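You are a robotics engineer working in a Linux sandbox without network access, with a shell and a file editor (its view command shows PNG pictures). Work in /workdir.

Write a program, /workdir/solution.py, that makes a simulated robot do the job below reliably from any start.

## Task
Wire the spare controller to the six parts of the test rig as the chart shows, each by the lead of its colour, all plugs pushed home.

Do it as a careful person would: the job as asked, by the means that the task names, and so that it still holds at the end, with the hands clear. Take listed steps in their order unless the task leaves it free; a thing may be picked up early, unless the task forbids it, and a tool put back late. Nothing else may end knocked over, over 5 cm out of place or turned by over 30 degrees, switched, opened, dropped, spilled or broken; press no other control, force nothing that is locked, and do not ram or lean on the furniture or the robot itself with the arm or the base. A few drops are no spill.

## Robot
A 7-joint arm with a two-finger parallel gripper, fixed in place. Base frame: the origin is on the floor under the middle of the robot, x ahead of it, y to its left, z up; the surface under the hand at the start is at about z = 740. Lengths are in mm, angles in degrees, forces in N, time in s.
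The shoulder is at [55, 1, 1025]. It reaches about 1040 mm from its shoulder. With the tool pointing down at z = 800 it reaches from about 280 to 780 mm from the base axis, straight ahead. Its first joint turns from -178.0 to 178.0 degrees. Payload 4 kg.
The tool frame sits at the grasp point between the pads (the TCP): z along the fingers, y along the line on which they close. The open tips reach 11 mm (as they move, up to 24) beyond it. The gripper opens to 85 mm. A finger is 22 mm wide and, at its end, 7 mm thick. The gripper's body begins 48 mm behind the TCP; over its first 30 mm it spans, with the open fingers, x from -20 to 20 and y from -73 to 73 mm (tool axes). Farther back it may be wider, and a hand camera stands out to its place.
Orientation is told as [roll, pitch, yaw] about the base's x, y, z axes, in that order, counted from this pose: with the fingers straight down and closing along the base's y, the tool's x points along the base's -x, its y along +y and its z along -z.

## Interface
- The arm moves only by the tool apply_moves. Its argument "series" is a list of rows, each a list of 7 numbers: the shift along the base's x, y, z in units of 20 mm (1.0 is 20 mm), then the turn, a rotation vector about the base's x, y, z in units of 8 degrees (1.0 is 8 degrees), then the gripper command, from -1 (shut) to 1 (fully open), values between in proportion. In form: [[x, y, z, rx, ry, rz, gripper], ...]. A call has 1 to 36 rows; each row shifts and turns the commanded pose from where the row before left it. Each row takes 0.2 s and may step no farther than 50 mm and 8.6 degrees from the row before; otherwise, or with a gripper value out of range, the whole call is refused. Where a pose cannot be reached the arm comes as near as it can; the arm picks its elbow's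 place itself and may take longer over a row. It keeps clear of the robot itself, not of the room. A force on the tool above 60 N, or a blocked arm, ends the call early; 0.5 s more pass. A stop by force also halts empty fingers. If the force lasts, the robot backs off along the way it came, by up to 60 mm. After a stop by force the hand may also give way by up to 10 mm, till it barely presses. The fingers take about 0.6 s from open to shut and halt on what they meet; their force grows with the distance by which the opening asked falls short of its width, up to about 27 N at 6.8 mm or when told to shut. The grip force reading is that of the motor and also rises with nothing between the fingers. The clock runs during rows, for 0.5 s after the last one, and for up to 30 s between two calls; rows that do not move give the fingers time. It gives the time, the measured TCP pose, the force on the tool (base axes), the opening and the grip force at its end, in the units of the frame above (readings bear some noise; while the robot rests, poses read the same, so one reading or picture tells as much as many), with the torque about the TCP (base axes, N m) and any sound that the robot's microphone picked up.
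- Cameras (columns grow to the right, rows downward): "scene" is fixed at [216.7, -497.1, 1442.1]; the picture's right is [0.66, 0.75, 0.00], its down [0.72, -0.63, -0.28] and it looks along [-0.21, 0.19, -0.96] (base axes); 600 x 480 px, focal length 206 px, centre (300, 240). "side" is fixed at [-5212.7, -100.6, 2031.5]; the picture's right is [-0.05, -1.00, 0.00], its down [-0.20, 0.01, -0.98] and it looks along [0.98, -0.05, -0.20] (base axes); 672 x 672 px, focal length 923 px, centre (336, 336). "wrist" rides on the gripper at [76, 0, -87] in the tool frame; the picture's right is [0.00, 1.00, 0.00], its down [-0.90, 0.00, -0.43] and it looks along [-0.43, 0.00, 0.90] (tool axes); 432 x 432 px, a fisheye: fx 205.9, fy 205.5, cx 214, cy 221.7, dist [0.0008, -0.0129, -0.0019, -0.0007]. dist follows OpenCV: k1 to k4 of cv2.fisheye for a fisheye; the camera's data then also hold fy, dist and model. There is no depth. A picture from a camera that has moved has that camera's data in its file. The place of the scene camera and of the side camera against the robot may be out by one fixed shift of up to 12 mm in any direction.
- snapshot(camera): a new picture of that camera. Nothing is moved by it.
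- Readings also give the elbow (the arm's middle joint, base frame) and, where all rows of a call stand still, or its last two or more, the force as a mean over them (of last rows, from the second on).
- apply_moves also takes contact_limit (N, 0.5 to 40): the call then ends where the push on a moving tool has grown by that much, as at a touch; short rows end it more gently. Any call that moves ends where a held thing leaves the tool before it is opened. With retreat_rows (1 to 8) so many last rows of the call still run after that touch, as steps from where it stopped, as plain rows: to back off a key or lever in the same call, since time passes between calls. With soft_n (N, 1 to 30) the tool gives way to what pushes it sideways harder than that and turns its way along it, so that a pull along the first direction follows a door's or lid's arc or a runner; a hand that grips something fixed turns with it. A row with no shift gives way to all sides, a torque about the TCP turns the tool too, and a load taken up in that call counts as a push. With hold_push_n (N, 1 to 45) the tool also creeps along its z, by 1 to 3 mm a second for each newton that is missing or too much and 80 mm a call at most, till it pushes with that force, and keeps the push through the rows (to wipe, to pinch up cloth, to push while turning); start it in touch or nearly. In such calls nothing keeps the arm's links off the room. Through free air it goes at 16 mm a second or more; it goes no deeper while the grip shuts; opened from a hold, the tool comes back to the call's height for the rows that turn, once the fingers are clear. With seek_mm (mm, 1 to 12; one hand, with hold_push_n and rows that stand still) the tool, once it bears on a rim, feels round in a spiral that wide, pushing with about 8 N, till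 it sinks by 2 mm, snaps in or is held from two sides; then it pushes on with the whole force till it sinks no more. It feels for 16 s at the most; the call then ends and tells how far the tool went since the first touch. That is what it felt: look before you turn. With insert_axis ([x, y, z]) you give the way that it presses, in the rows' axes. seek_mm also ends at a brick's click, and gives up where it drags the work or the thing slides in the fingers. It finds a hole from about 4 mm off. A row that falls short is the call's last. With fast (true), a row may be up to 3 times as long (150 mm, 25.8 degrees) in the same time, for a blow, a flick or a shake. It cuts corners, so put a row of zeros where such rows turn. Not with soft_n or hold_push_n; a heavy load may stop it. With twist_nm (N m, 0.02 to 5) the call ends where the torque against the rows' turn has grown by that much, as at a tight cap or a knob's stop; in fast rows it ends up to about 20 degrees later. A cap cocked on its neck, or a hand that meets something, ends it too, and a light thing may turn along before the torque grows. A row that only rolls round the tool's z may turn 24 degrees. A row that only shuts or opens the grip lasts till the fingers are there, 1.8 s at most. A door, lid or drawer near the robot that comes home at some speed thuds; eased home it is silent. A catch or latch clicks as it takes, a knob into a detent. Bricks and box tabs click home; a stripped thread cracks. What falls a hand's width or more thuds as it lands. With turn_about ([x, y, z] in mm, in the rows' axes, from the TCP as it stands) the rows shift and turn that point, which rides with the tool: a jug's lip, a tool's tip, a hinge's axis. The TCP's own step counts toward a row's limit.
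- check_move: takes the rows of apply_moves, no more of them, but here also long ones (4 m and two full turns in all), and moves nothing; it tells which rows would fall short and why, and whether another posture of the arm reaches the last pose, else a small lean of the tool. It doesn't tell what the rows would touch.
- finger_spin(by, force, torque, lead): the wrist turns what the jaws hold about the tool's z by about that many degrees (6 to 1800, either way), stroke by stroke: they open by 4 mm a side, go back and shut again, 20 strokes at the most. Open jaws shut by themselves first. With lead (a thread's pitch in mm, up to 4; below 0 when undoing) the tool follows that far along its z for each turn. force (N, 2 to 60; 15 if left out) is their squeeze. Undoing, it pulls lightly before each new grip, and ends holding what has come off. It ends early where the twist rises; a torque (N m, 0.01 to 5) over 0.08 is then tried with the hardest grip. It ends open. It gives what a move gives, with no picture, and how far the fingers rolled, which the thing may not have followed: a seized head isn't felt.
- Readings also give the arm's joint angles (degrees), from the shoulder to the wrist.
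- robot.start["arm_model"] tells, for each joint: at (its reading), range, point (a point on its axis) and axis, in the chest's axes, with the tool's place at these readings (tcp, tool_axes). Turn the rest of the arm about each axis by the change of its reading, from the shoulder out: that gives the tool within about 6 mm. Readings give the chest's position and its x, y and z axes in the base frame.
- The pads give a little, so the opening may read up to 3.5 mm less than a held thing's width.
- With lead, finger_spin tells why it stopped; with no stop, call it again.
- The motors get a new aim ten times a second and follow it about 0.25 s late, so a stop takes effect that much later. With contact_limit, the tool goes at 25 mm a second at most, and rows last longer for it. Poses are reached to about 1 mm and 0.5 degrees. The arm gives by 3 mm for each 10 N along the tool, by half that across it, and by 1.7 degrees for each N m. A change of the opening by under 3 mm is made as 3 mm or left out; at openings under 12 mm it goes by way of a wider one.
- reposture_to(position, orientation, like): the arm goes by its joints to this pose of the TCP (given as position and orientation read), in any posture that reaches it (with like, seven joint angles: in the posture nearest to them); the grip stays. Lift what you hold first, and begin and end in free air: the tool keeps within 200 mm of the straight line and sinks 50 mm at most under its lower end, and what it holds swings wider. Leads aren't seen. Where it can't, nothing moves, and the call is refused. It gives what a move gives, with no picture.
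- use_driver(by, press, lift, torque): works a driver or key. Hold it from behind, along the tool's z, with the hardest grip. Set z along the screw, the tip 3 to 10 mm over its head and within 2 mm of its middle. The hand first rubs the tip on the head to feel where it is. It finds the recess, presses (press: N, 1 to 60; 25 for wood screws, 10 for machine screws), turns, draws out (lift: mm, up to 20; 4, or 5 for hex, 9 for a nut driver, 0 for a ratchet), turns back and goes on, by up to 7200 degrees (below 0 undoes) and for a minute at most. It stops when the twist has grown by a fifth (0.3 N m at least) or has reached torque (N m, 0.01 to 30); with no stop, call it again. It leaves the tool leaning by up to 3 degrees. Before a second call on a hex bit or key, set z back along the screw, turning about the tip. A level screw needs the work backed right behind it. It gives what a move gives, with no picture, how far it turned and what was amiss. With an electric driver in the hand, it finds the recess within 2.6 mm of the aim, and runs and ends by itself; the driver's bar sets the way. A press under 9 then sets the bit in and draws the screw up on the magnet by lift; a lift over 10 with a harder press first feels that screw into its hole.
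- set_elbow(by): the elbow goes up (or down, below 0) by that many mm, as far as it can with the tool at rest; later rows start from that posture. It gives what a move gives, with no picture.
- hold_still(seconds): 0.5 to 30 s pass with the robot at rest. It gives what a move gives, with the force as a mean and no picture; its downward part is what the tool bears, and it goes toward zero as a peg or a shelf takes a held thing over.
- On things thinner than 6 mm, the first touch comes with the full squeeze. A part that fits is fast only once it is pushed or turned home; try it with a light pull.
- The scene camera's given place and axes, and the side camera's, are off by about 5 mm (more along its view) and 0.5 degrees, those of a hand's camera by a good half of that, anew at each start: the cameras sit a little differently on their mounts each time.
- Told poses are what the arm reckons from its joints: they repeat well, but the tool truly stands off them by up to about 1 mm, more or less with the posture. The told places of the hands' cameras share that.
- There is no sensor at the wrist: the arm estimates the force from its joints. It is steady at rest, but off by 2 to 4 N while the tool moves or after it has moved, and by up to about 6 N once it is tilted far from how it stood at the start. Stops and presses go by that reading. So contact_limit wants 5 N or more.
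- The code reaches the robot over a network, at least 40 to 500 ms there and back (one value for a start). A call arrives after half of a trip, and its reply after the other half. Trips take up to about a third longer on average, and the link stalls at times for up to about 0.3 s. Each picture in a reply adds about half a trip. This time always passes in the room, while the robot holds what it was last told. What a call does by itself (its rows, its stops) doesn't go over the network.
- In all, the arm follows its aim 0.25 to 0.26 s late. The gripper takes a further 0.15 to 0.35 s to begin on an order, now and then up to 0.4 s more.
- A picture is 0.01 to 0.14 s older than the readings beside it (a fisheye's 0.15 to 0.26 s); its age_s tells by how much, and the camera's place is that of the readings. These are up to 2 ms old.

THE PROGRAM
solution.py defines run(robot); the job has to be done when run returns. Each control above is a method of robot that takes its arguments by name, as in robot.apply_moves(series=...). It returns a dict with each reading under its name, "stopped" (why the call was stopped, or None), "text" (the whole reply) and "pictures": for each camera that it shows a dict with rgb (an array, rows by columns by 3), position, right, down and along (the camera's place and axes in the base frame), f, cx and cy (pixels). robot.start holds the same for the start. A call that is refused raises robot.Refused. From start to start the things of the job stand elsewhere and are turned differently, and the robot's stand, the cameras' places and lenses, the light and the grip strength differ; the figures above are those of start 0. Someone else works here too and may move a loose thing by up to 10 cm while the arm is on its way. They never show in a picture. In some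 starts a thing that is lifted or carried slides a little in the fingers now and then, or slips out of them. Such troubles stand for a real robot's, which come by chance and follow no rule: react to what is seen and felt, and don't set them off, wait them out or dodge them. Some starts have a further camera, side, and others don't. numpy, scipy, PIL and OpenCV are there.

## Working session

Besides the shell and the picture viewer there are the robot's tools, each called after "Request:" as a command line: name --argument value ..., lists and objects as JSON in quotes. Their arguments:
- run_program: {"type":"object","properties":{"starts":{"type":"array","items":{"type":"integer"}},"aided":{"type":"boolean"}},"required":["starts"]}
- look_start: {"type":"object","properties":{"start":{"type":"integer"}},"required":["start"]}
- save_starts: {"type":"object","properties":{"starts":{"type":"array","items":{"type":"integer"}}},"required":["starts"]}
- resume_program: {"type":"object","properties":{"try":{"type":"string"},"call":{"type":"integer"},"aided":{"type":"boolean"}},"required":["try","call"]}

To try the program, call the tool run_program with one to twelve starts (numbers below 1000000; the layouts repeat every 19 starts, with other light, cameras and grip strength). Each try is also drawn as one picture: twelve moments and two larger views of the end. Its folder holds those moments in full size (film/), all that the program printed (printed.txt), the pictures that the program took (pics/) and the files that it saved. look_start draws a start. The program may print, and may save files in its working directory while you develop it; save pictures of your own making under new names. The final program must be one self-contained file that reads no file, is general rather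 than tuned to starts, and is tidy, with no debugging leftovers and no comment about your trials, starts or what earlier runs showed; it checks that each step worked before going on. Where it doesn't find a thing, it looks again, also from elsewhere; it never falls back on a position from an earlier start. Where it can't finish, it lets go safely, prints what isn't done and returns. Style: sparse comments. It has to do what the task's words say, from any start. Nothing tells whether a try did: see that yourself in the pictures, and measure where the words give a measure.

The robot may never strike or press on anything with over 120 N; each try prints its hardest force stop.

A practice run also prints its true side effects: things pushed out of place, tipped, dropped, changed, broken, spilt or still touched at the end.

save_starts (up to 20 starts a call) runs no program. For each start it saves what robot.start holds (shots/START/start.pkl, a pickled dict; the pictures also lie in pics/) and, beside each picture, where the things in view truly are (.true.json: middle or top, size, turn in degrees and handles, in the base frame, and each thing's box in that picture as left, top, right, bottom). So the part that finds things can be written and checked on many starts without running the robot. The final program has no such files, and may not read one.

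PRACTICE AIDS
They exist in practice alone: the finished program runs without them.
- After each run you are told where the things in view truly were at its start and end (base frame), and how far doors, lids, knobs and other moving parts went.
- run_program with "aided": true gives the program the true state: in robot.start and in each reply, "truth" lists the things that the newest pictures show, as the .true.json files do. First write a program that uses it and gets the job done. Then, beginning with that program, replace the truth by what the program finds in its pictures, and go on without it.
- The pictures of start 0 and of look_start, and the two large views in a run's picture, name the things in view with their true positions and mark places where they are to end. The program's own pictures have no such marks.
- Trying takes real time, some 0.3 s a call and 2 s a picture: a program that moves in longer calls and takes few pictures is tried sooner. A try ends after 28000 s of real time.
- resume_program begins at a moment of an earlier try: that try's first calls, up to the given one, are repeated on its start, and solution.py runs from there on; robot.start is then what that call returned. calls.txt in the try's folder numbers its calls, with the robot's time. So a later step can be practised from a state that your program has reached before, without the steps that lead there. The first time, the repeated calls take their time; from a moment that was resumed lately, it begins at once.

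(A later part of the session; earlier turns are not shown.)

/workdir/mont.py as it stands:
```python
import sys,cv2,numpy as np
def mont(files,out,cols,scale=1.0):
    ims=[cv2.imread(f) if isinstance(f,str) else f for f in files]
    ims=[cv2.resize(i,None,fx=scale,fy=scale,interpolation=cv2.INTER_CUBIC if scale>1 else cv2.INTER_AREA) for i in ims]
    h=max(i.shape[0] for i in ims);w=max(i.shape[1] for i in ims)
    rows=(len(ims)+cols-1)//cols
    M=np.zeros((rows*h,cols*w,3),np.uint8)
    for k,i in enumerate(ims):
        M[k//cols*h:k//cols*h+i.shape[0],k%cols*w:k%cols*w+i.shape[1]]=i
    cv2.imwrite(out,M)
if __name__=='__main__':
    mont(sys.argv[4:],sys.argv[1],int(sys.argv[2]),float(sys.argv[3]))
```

View /workdir/v/a.png

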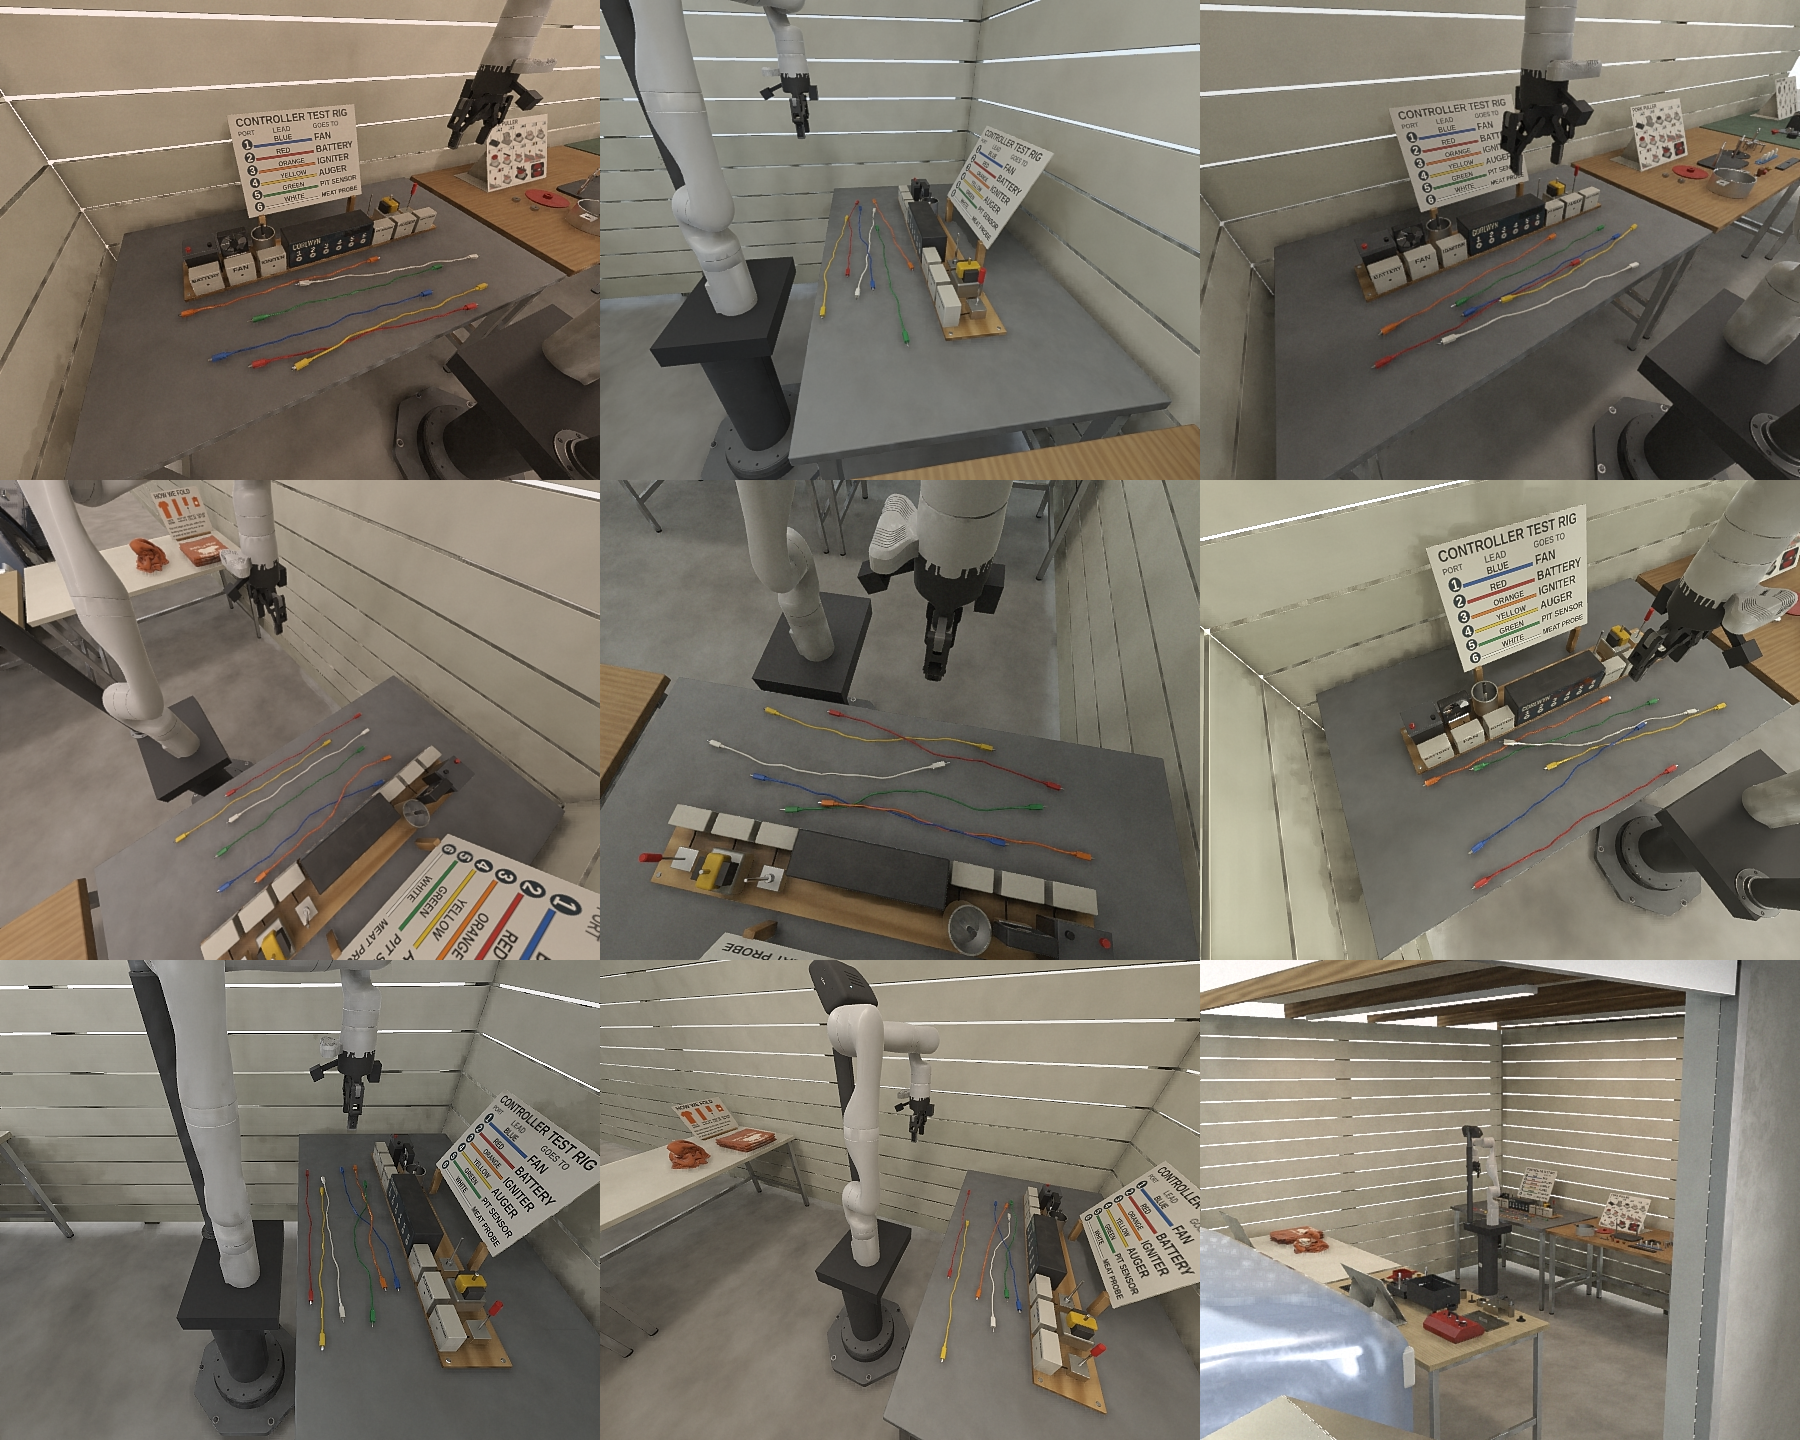

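View /workdir/v/b.png

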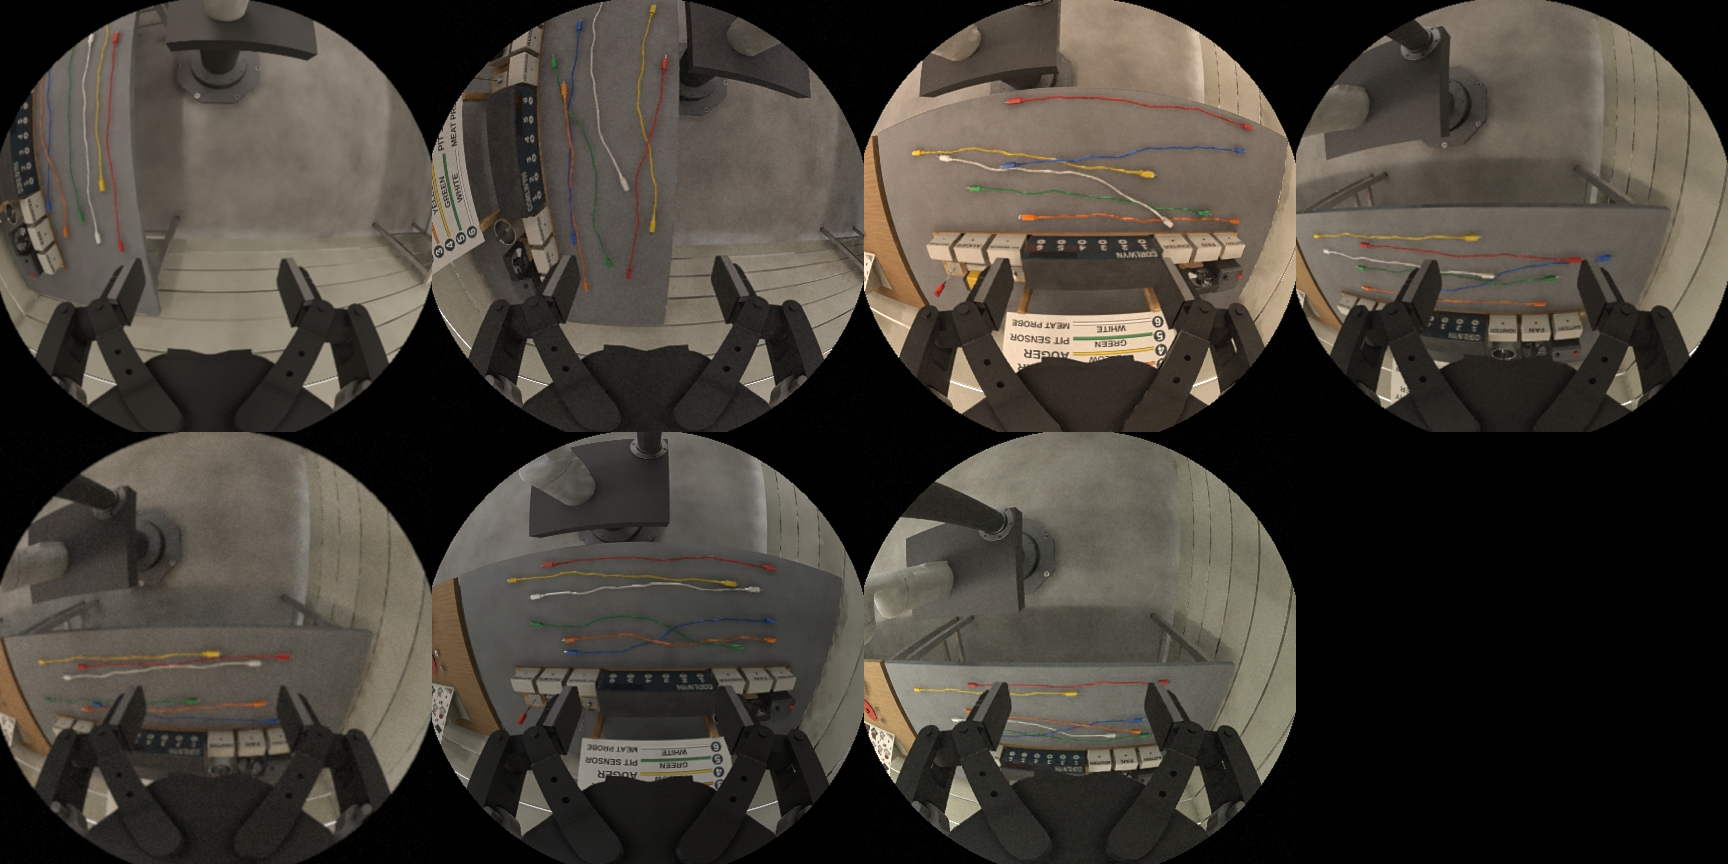

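```bash
cd /workdir; cat > solution.py <<'E'
import numpy as np, pickle, os, sys
from scipy.spatial.transform import Rotation as Rot
R0=np.diag([-1.,1,-1])
def rot(rpy): return Rot.from_euler('xyz',rpy,degrees=True).as_matrix()@R0
class Arm:
    def __init__(s,robot):
        s.r=robot; s.last=robot.start; s.g=1.0
    def pose(s): return np.array(s.last['position']),rot(s.last['orientation'])
    def go(s,p,R,g=None,step=40,**k):
        if g is not None: s.g=g
        p0,R_=s.pose()
        d=np.array(p)-p0; w=Rot.from_matrix(R@R_.T).as_rotvec(degrees=True)
        n=int(max(1,np.ceil(np.linalg.norm(d)/step),np.ceil(np.linalg.norm(w)/8)))
        rows=[[*(d/n/20),*(w/n/8),s.g]]*n+[[0]*6+[s.g]]
        s.last=s.r.apply_moves(series=[list(map(float,r)) for r in rows],**k)
        print('go',np.round(p,1),s.last['position'],s.last['orientation'],s.last['joint angles'],s.last['stopped'],s.last['time_s'],list(s.last.get('pictures',{})))
        return s.last
def run(robot):
    print(os.getcwd(),os.listdir('.'),os.path.exists('/workdir/mont.py'),sys.version, [a for a in dir(robot) if a[0]!='_'])
    a=Arm(robot)
    out=[]
    def snap():
        r=robot.snapshot(camera='wrist'); out.append({k:v for k,v in r.items()}); print(r['text'])
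    a.go([400,240,1000],rot([0,0,0])); print(a.last['text']); snap()
    a.go([450,240,900],rot([0,-30,0])); snap()
    for y in [-60,40,140,240,340,440,540]:
        a.go([500,y,810],rot([0,-30,0])); snap()
    a.go([500,240,1000],rot([0,-60,0])); snap()
    a.go([400,240,1000],rot([0,0,0]))
    a.go([361,5,790],rot([0,0,0])); snap()
    a.go([361,5,770],rot([0,0,-90])); snap()
    a.go([474,-231,830],rot([0,0,-90]))
    a.go([474,-231,770],rot([0,0,-90])); snap()
    pickle.dump(out,open('out.pkl','wb'))
E
```

```text
(no output)
```

Request:
run_program --starts '[4]' --aided true

```text
start 4: the program ran to its end; ended at 37 s after 28 calls; force stops 0; side effects: none; picture: runs/002_start4/film.png
truly, at the start (base frame, mm): blue lead middle [452.0, 369.0, 743.0]; blue plug middle [383.0, 635.0, 746.0], turned 147.0 degrees; blue plug middle [562.0, 121.0, 746.0], turned -50.0 degrees; red lead middle [379.0, 280.0, 743.0]; red plug middle [348.0, 547.0, 746.0], turned -163.0 degrees; red plug middle [361.0, 5.0, 746.0], turned 134.0 degrees; orange lead middle [494.0, 155.0, 743.0]; orange plug middle [487.0, 430.0, 746.0], turned -173.0 degrees; orange plug middle [511.0, -120.0, 746.0], turned -38.0 degrees; yellow lead middle [341.0, 216.0, 743.0]; yellow plug middle [340.0, 491.0, 746.0], turned 9.0 degrees; yellow plug middle [347.0, -60.0, 746.0], turned 147.0 degrees; green lead middle [502.0, 45.0, 743.0]; green plug middle [531.0, 321.0, 746.0], turned -4.0 degrees; green plug middle [474.0, -231.0, 746.0], turned 179.0 degrees; white lead middle [340.0, 184.0, 743.0]
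truly, at the end (base frame, mm): blue lead middle [452.0, 369.0, 743.0]; blue plug middle [383.0, 635.0, 746.0], turned 147.0 degrees; blue plug middle [562.0, 121.0, 746.0], turned -50.0 degrees; red lead middle [379.0, 280.0, 743.0]; red plug middle [348.0, 547.0, 746.0], turned -163.0 degrees; red plug middle [361.0, 5.0, 746.0], turned 134.0 degrees; orange lead middle [494.0, 155.0, 743.0]; orange plug middle [487.0, 430.0, 746.0], turned -173.0 degrees; orange plug middle [511.0, -120.0, 746.0], turned -38.0 degrees; yellow lead middle [341.0, 216.0, 743.0]; yellow plug middle [340.0, 491.0, 746.0], turned 9.0 degrees; yellow plug middle [347.0, -60.0, 746.0], turned 147.0 degrees; green lead middle [502.0, 45.0, 743.0]; green plug middle [531.0, 321.0, 746.0], turned -4.0 degrees; green plug middle [474.0, -231.0, 746.0], turned 179.0 degrees; white lead middle [340.0, 184.0, 743.0]
/workdir/runs/002_start4 ['.link', 'solution.py', 'printed.txt', 'pics'] True 3.13.15 (main, Aug  5 2026, 12:25:43) [GCC 15.3.0] ['Refused', 'start']
go [ 400  240 1000] [399.7, 240.3, 999.5] [0.0, 0.0, 0.0] [-7.2, 31.5, -66.4, 93.3, 29.7, 75.1, 116.0] None 1.7 []
time_s: 1.7
position: [399.7, 240.3, 999.5]
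orientation: [0.0, 0.0, 0.0]
force: [-0.2, -0.5, 0.7]
moment: [0.1, -0.19, -0.1]
grip_width: 85.3
gripper_force: 0.0
joint angles: [-7.2, 31.5, -66.4, 93.3, 29.7, 75.1, 116.0]
elbow: [272.1, -36.1, 1387.1]
joints allow a turn about the tool's z of: [320.0, -90.0]
chest position: [0.1, -0.1, 1024.8]
chest axes: [[1.0, 0.0001, 0.0], [-0.0001, 1.0, 0.0], [0.0, 0.0, 1.0]]
taken
go [450 240 900] [450.6, 239.1, 900.3] [0.1, -29.9, 0.0] [18.6, 24.7, -34.7, 121.6, 70.1, 38.1, 73.7] None 4.1 []
taken
go [500 -60 810] [500.5, -60.1, 809.6] [0.1, -29.9, 0.0] [-37.6, 37.1, -34.6, 134.2, 141.1, 20.8, 54.7] None 7.2 []
taken
go [500  40 810] [499.0, 40.7, 810.0] [-0.2, -30.4, 0.1] [-18.3, 37.4, -36.1, 135.4, 127.5, 30.8, 49.4] None 9.2 []
taken
go [500 140 810] [500.2, 140.3, 810.5] [-0.1, -29.8, -0.2] [0.2, 38.7, -35.7, 129.3, 109.5, 35.4, 51.4] None 11.2 []
taken
go [500 240 810] [499.7, 240.1, 809.4] [0.1, -29.8, -0.2] [14.3, 42.4, -36.5, 119.4, 95.3, 41.4, 55.8] None 13.4 []
taken
go [500 340 810] [500.2, 339.6, 810.2] [-0.1, -30.2, 0.5] [25.6, 47.7, -37.5, 106.0, 85.1, 48.5, 62.1] None 15.6 []
taken
go [500 440 810] [499.7, 439.5, 810.1] [0.0, -30.0, -0.1] [34.9, 55.0, -39.3, 88.6, 78.0, 57.0, 69.4] None 17.6 []
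taken
go [500 540 810] [500.6, 540.5, 810.3] [0.0, -30.0, -0.1] [45.0, 63.2, -39.1, 66.5, 72.7, 64.6, 79.2] None 19.6 []
taken
go [ 500  240 1000] [499.1, 239.3, 999.7] [0.2, -60.0, 0.1] [27.4, 22.1, -33.7, 130.0, 104.2, 58.7, 38.8] None 22.9 []
taken
go [ 400  240 1000] [399.9, 240.7, 1000.0] [-0.1, 0.0, -0.1] [-2.9, 27.3, -56.9, 93.2, 23.8, 72.6, 121.6] None 26.2 []
go [361   5 790] [360.5, 4.4, 790.4] [-0.1, 0.1, -0.1] [-28.7, 34.9, -39.9, 131.7, 48.9, 29.2, 129.1] None 28.8 []
taken
go [361   5 770] [360.9, 4.5, 770.0] [0.0, -0.1, -90.1] [-8.8, 32.5, -12.6, 133.2, 25.0, 16.4, 63.9] None 32.6 []
taken
go [ 474 -231  830] [474.5, -230.9, 829.5] [0.0, 0.1, -89.9] [-44.4, 39.5, -23.4, 97.5, 20.1, 47.2, 102.0] None 35.4 []
go [ 474 -231  770] [473.9, -230.4, 770.3] [0.0, 0.0, -89.9] [-42.4, 45.2, -20.4, 100.0, 23.2, 39.0, 99.4] None 36.8 []
taken
```

```bash
cd /workdir; ls runs/002_start4 runs/002_start4/pics; cat runs/002_start4/calls.txt | head; python3 mont.py v/a.png 3 1.5 $(ls runs/002_start4/pics/*wrist.png | sed -n 2,10p); python3 mont.py v/b.png 2 2 $(ls runs/002_start4/pics/*wrist.png | sed -n 11,14p)
```

```text
runs/002_start4:
calls.txt
film
film.png
out.pkl
pics
printed.txt
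solution.py

runs/002_start4/pics:
000_scene.json
000_scene.png
000_side.json
000_side.png
000_wrist.json
000_wrist.png
002_wrist.json
002_wrist.png
004_wrist.json
004_wrist.png
007_wrist.json
007_wrist.png
009_wrist.json
009_wrist.png
011_wrist.json
011_wrist.png
014_wrist.json
014_wrist.png
016_wrist.json
016_wrist.png
018_wrist.json
018_wrist.png
021_wrist.json
021_wrist.png
023_wrist.json
023_wrist.png
027_wrist.json
027_wrist.png
030_wrist.json
030_wrist.png
033_wrist.json
033_wrist.png
1 1.7 s apply_moves
2 2.0 s snapshot
3 4.1 s apply_moves
4 4.4 s snapshot
5 7.2 s apply_moves
6 7.5 s snapshot
7 9.2 s apply_moves
8 9.5 s snapshot
9 11.2 s apply_moves
10 11.5 s snapshot
```

View /workdir/v/a.png

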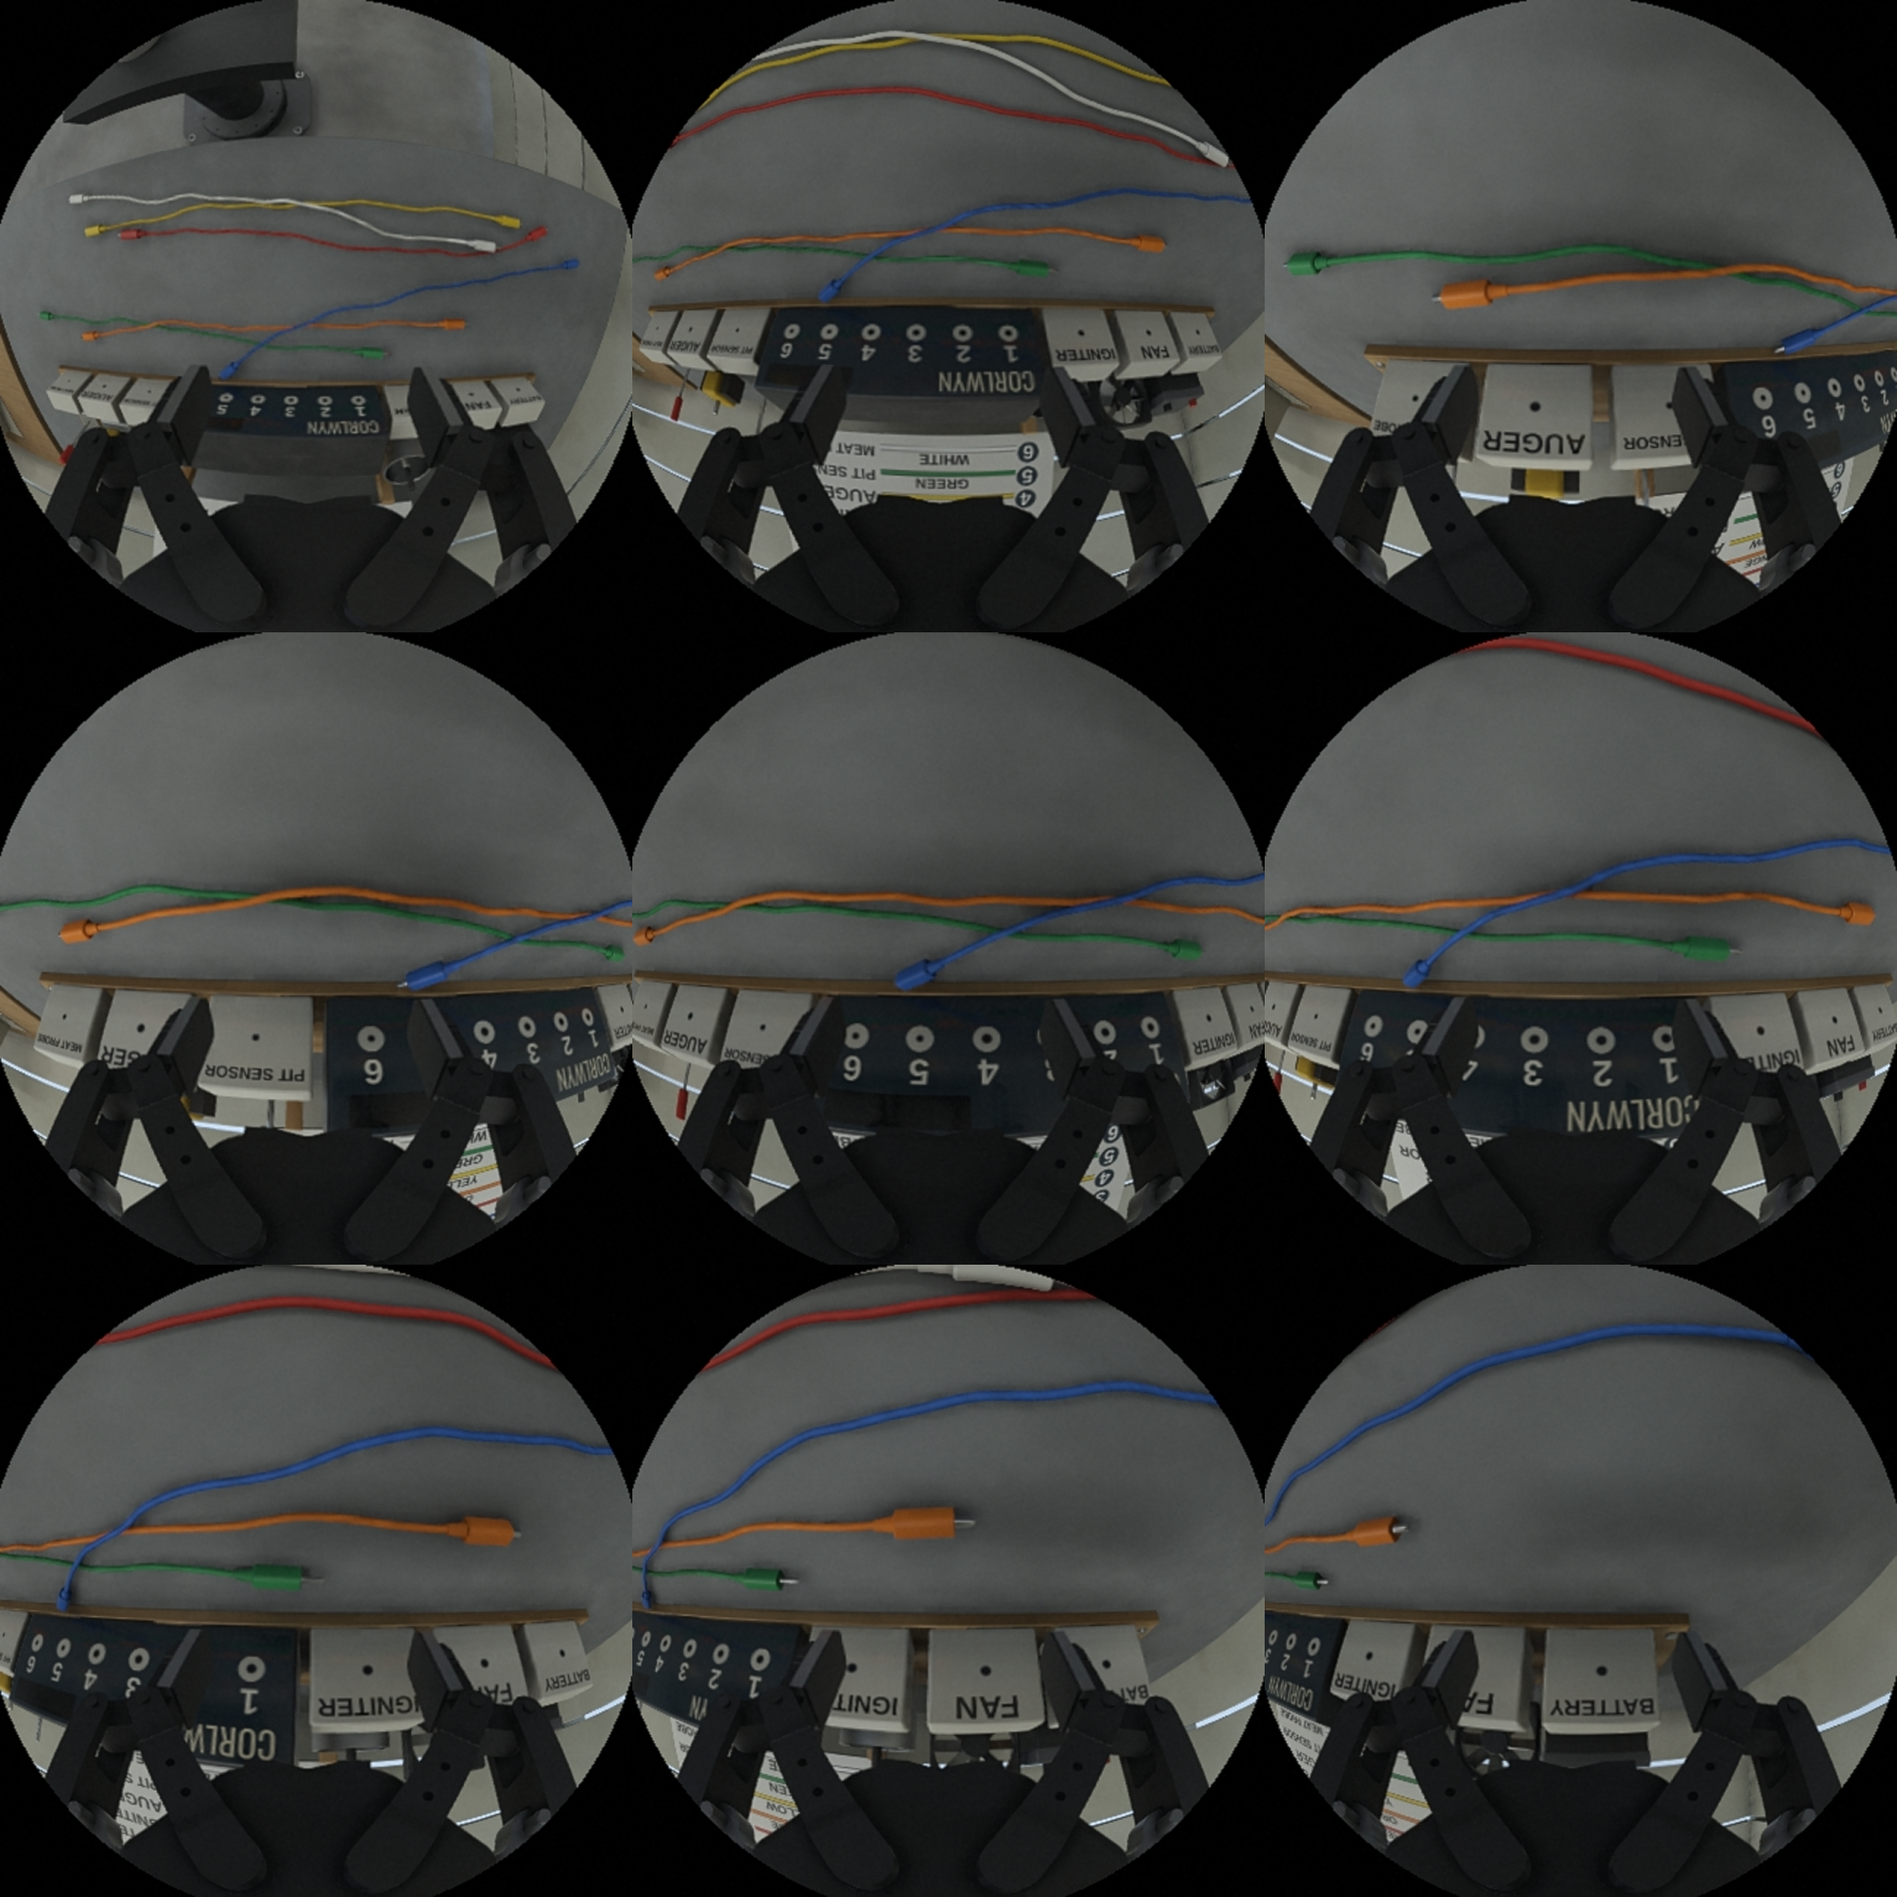

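View /workdir/v/b.png

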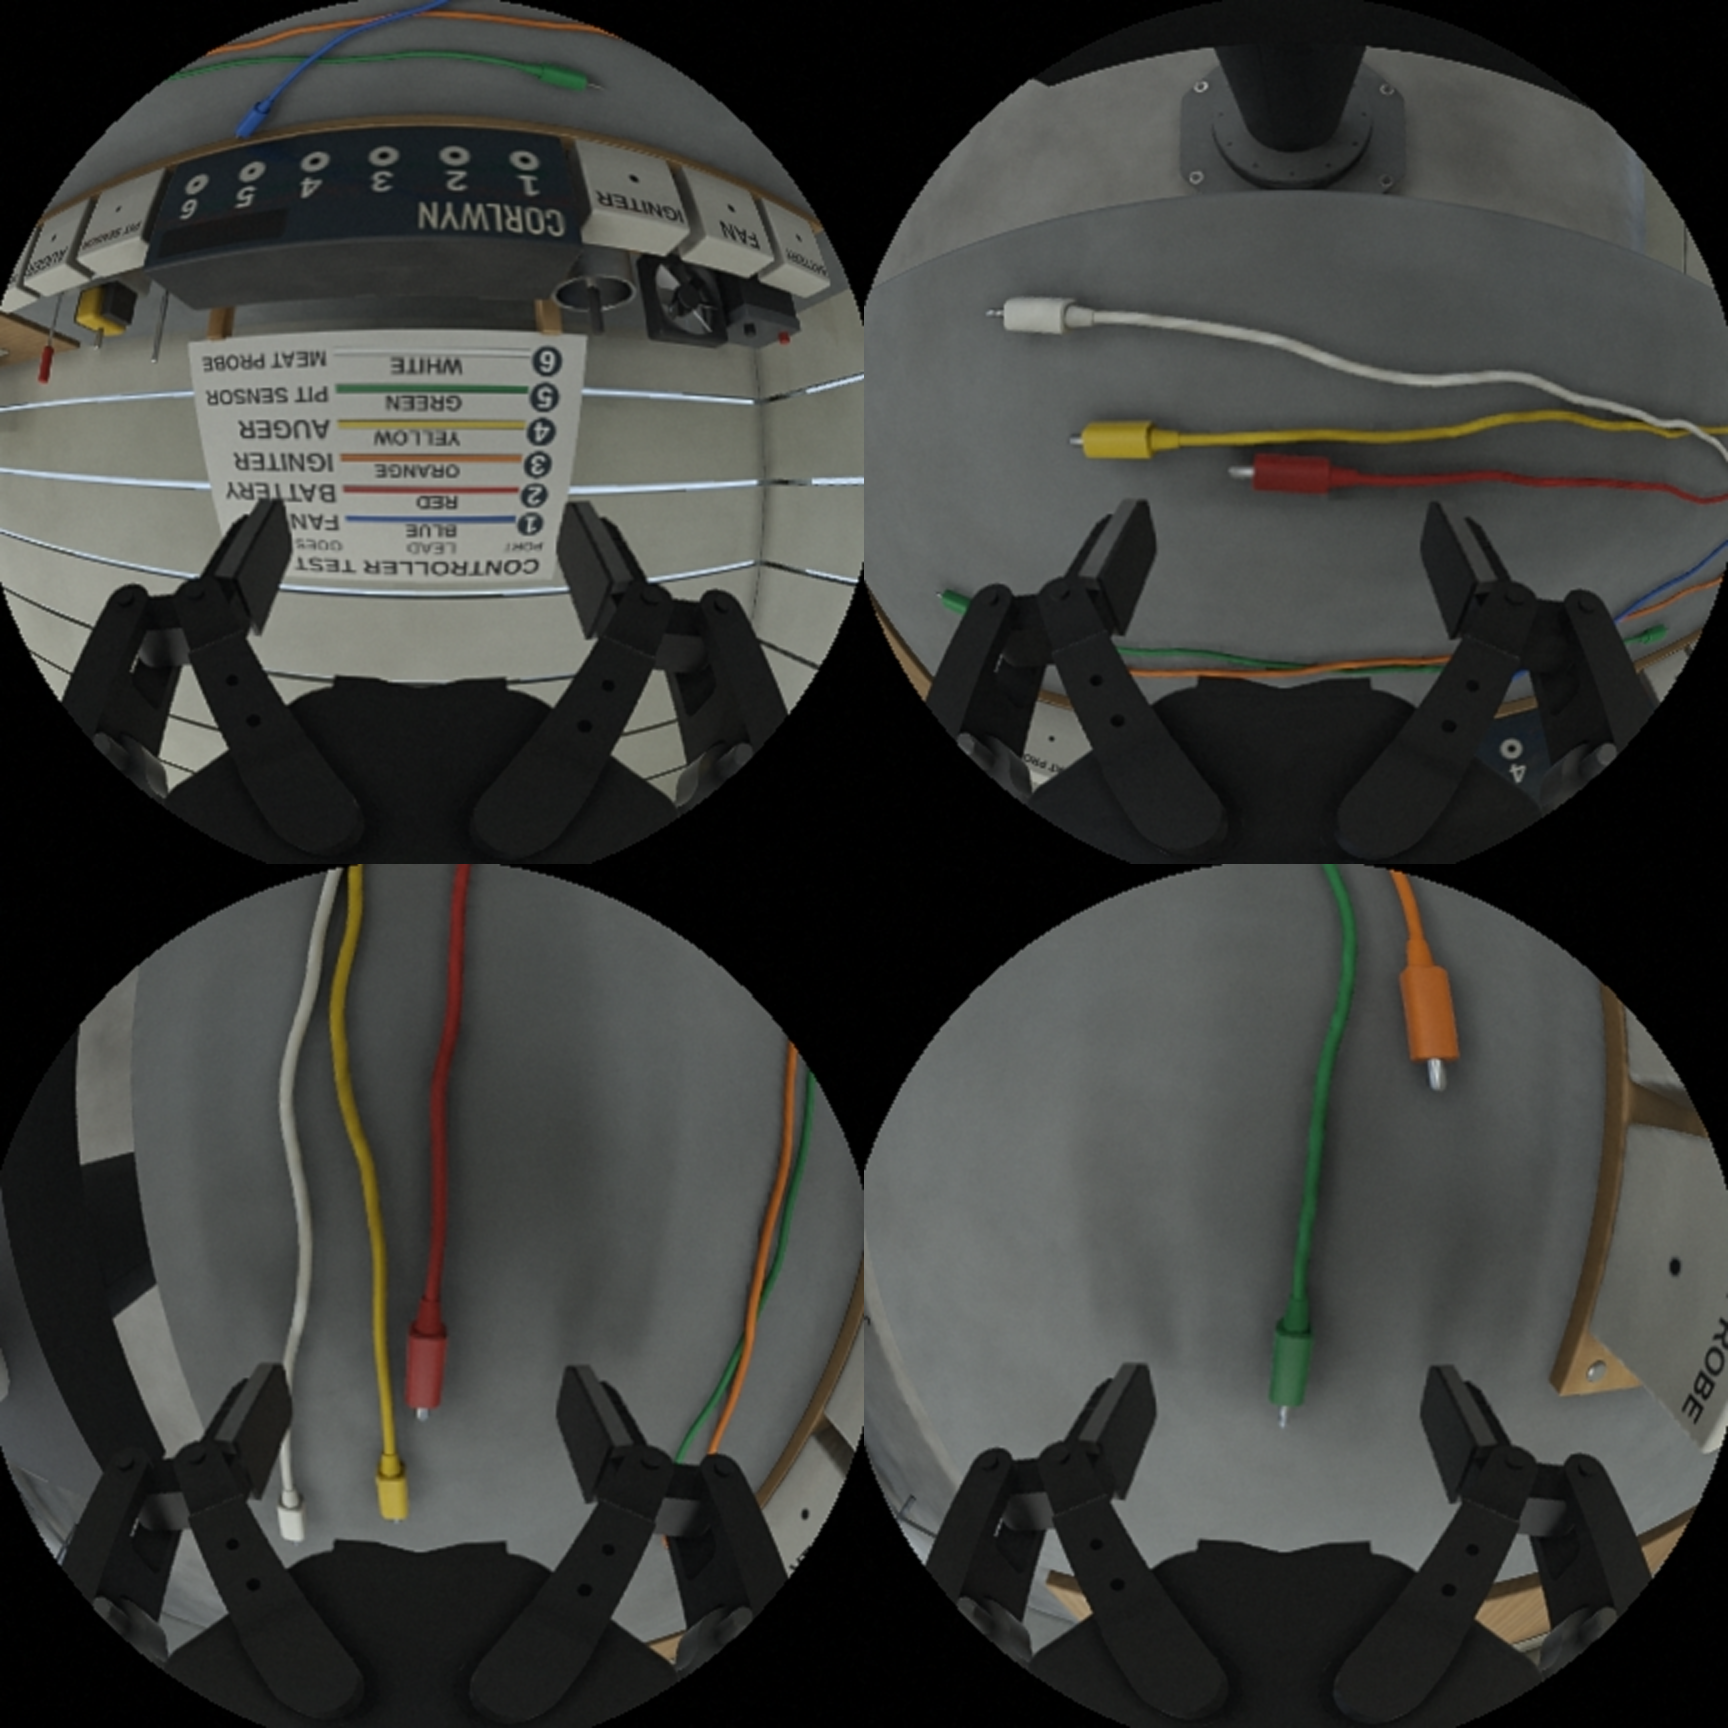

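```bash
cd /workdir; cat > geo.py <<'E'
import numpy as np, cv2, pickle, json
from scipy.spatial.transform import Rotation as Rot
R0=np.diag([-1.,1,-1])
def rot(rpy): return Rot.from_euler('xyz',rpy,degrees=True).as_matrix()@R0
def camR(p):
    M=np.array([p['right'],p['down'],p['along']]).T
    u,_,v=np.linalg.svd(M); return u@v
def proj(p,X,R=None,c=None):
    R=camR(p) if R is None else R; c=np.array(p['position']) if c is None else c
    q=(np.asarray(X,float)-c)@R
    r=np.hypot(q[...,0],q[...,1])+1e-12; th=np.arctan2(r,q[...,2]); k=p['dist']; t2=th*th
    d=th*(1+t2*(k[0]+t2*(k[1]+t2*(k[2]+t2*k[3]))))
    return np.stack([p['cx']+p['f']*d*q[...,0]/r,p['cy']+p['fy']*d*q[...,1]/r],-1)
def ray(p,uv):
    uv=np.asarray(uv,float); x=(uv[...,0]-p['cx'])/p['f']; y=(uv[...,1]-p['cy'])/p['fy']
    d=np.hypot(x,y)+1e-12; th=d.copy(); k=p['dist']
    for _ in range(8):
        t2=th*th; th=d/(1+t2*(k[0]+t2*(k[1]+t2*(k[2]+t2*k[3]))))
    return np.stack([np.sin(th)*x/d,np.sin(th)*y/d,np.cos(th)],-1)@camR(p).T
def rect(p,o,u,v,w,h):
    jj,ii=np.meshgrid(np.arange(w),np.arange(h))
    X=np.array(o)+jj[...,None]*np.array(u)+ii[...,None]*np.array(v)
    m=proj(p,X).astype(np.float32)
    return cv2.remap(p['rgb'],m[...,0],m[...,1],cv2.INTER_CUBIC)
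def load(f):
    p=json.load(open(f.replace('.png','.json'))); p['rgb']=cv2.imread(f)[...,::-1].copy(); return p
def save(f,im): cv2.imwrite(f,np.ascontiguousarray(im[...,::-1]))
E
cat > t1.py <<'E'
from geo import *
o=pickle.load(open('runs/002_start4/out.pkl','rb'))
print(o[0].keys())
print(o[0].get('truth'))
P=[x['pictures']['wrist'] for x in o]
def tri(obs):
    A=np.zeros((3,3));b=np.zeros(3)
    for i,uv in obs:
        d=ray(P[i],uv);M=np.eye(3)-np.outer(d,d);A+=M;b+=M@P[i]['position']
    return np.linalg.solve(A,b)
s=1932/1944*1.5
f=lambda x,y:(x%644/s,y%644/s)
print(tri([(1,f(1026,339)),(5,f(1695,1057)),(6,f(256,1699)),(7,f(773,1689))]))
print(tri([(1,f(807,338)),(3,f(377,1057)),(4,f(871,1054)),(2,f(1795,405))]))
E
python3 t1.py
```

```text
dict_keys(['stopped', 'text', 'taken', 'truth', 'pictures'])
[{'name': 'blue lead', 'centre': [452.0, 369.0, 743.0], 'corners': [[388.0, 614.0, 746.0], [548.0, 137.0, 747.0], [548.0, 137.0, 747.0], [388.0, 614.0, 746.0]], 'top_z': 747.0}, {'name': 'blue plug', 'centre': [383.0, 635.0, 746.0], 'size': [12.0, 12.0, 48.0], 'yaw': 147.0, 'tilt': 90, 'foot_top_z': [740.0, 752.0]}, {'name': 'blue plug', 'centre': [562.0, 121.0, 746.0], 'size': [12.0, 12.0, 48.0], 'yaw': -50.0, 'tilt': 89, 'foot_top_z': [740.0, 753.0]}, {'name': 'red lead', 'centre': [379.0, 280.0, 743.0], 'corners': [[359.0, 528.0, 746.0], [363.0, 27.0, 746.0], [363.0, 27.0, 746.0], [359.0, 528.0, 746.0]], 'top_z': 746.0}, {'name': 'red plug', 'centre': [348.0, 547.0, 746.0], 'size': [12.0, 12.0, 48.0], 'yaw': -163.0, 'tilt': 90, 'foot_top_z': [740.0, 752.0]}, {'name': 'red plug', 'centre': [361.0, 5.0, 746.0], 'size': [12.0, 12.0, 48.0], 'yaw': 134.0, 'tilt': 90, 'foot_top_z': [740.0, 752.0]}, {'name': 'orange lead', 'centre': [494.0, 155.0, 743.0], 'corners': [[487.0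, 408.0, 746.0], [509.0, -98.0, 746.0], [509.0, -98.0, 746.0], [487.0, 408.0, 746.0]], 'top_z': 746.0}, {'name': 'orange plug', 'centre': [487.0, 430.0, 746.0], 'size': [12.0, 12.0, 48.0], 'yaw': -173.0, 'tilt': 90, 'foot_top_z': [740.0, 752.0]}, {'name': 'orange plug', 'centre': [511.0, -120.0, 746.0], 'size': [12.0, 12.0, 48.0], 'yaw': -38.0, 'tilt': 90, 'foot_top_z': [740.0, 752.0]}, {'name': 'yellow lead', 'centre': [341.0, 216.0, 743.0], 'corners': [[339.0, 470.0, 746.0], [347.0, -38.0, 746.0], [347.0, -38.0, 746.0], [339.0, 470.0, 746.0]], 'top_z': 746.0}, {'name': 'yellow plug', 'centre': [340.0, 491.0, 746.0], 'size': [12.0, 12.0, 48.0], 'yaw': 9.0, 'tilt': 90, 'foot_top_z': [740.0, 752.0]}, {'name': 'yellow plug', 'centre': [347.0, -60.0, 746.0], 'size': [12.0, 12.0, 48.0], 'yaw': 147.0, 'tilt': 90, 'foot_top_z': [740.0, 752.0]}, {'name': 'green lead', 'centre': [502.0, 45.0, 743.0], 'corners': [[477.0, -207.0, 746.0], [477.0, -207.0, 746.0], [528.0, 297.0, 746.0], [528.0, 297.0, 746.0]], 'top_z': 746.0}, {'name': 'green plug', 'centre': [531.0, 321.0, 746.0], 'size': [12.0, 12.0, 52.0], 'yaw': -4.0, 'tilt': 90, 'foot_top_z': [740.0, 752.0]}, {'name': 'green plug', 'centre': [474.0, -231.0, 746.0], 'size': [12.0, 12.0, 52.0], 'yaw': 179.0, 'tilt': 90, 'foot_top_z': [740.0, 752.0]}, {'name': 'white lead', 'centre': [340.0, 184.0, 743.0], 'corners': [[300.0, -66.0, 746.0], [300.0, -66.0, 746.0], [376.0, 435.0, 746.0], [376.0, 435.0, 746.0]], 'top_z': 746.0}]
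[579.29375546 298.3422588  782.51405479]
[579.77834455  79.12461936 782.82207305]
```

```bash
cd /workdir; cat > t1.py <<'E'
from geo import *
o=pickle.load(open('runs/002_start4/out.pkl','rb'))
P=[x['pictures']['wrist'] for x in o]
ims=[rect(P[i],[579.5,640,860],[0,-.5,0],[0,0,-.5],1800,260) for i in [0,1,2,3,5,7]]
save('v/a.png',np.vstack(ims))
E
python3 t1.py
```

```text
(no output)
```

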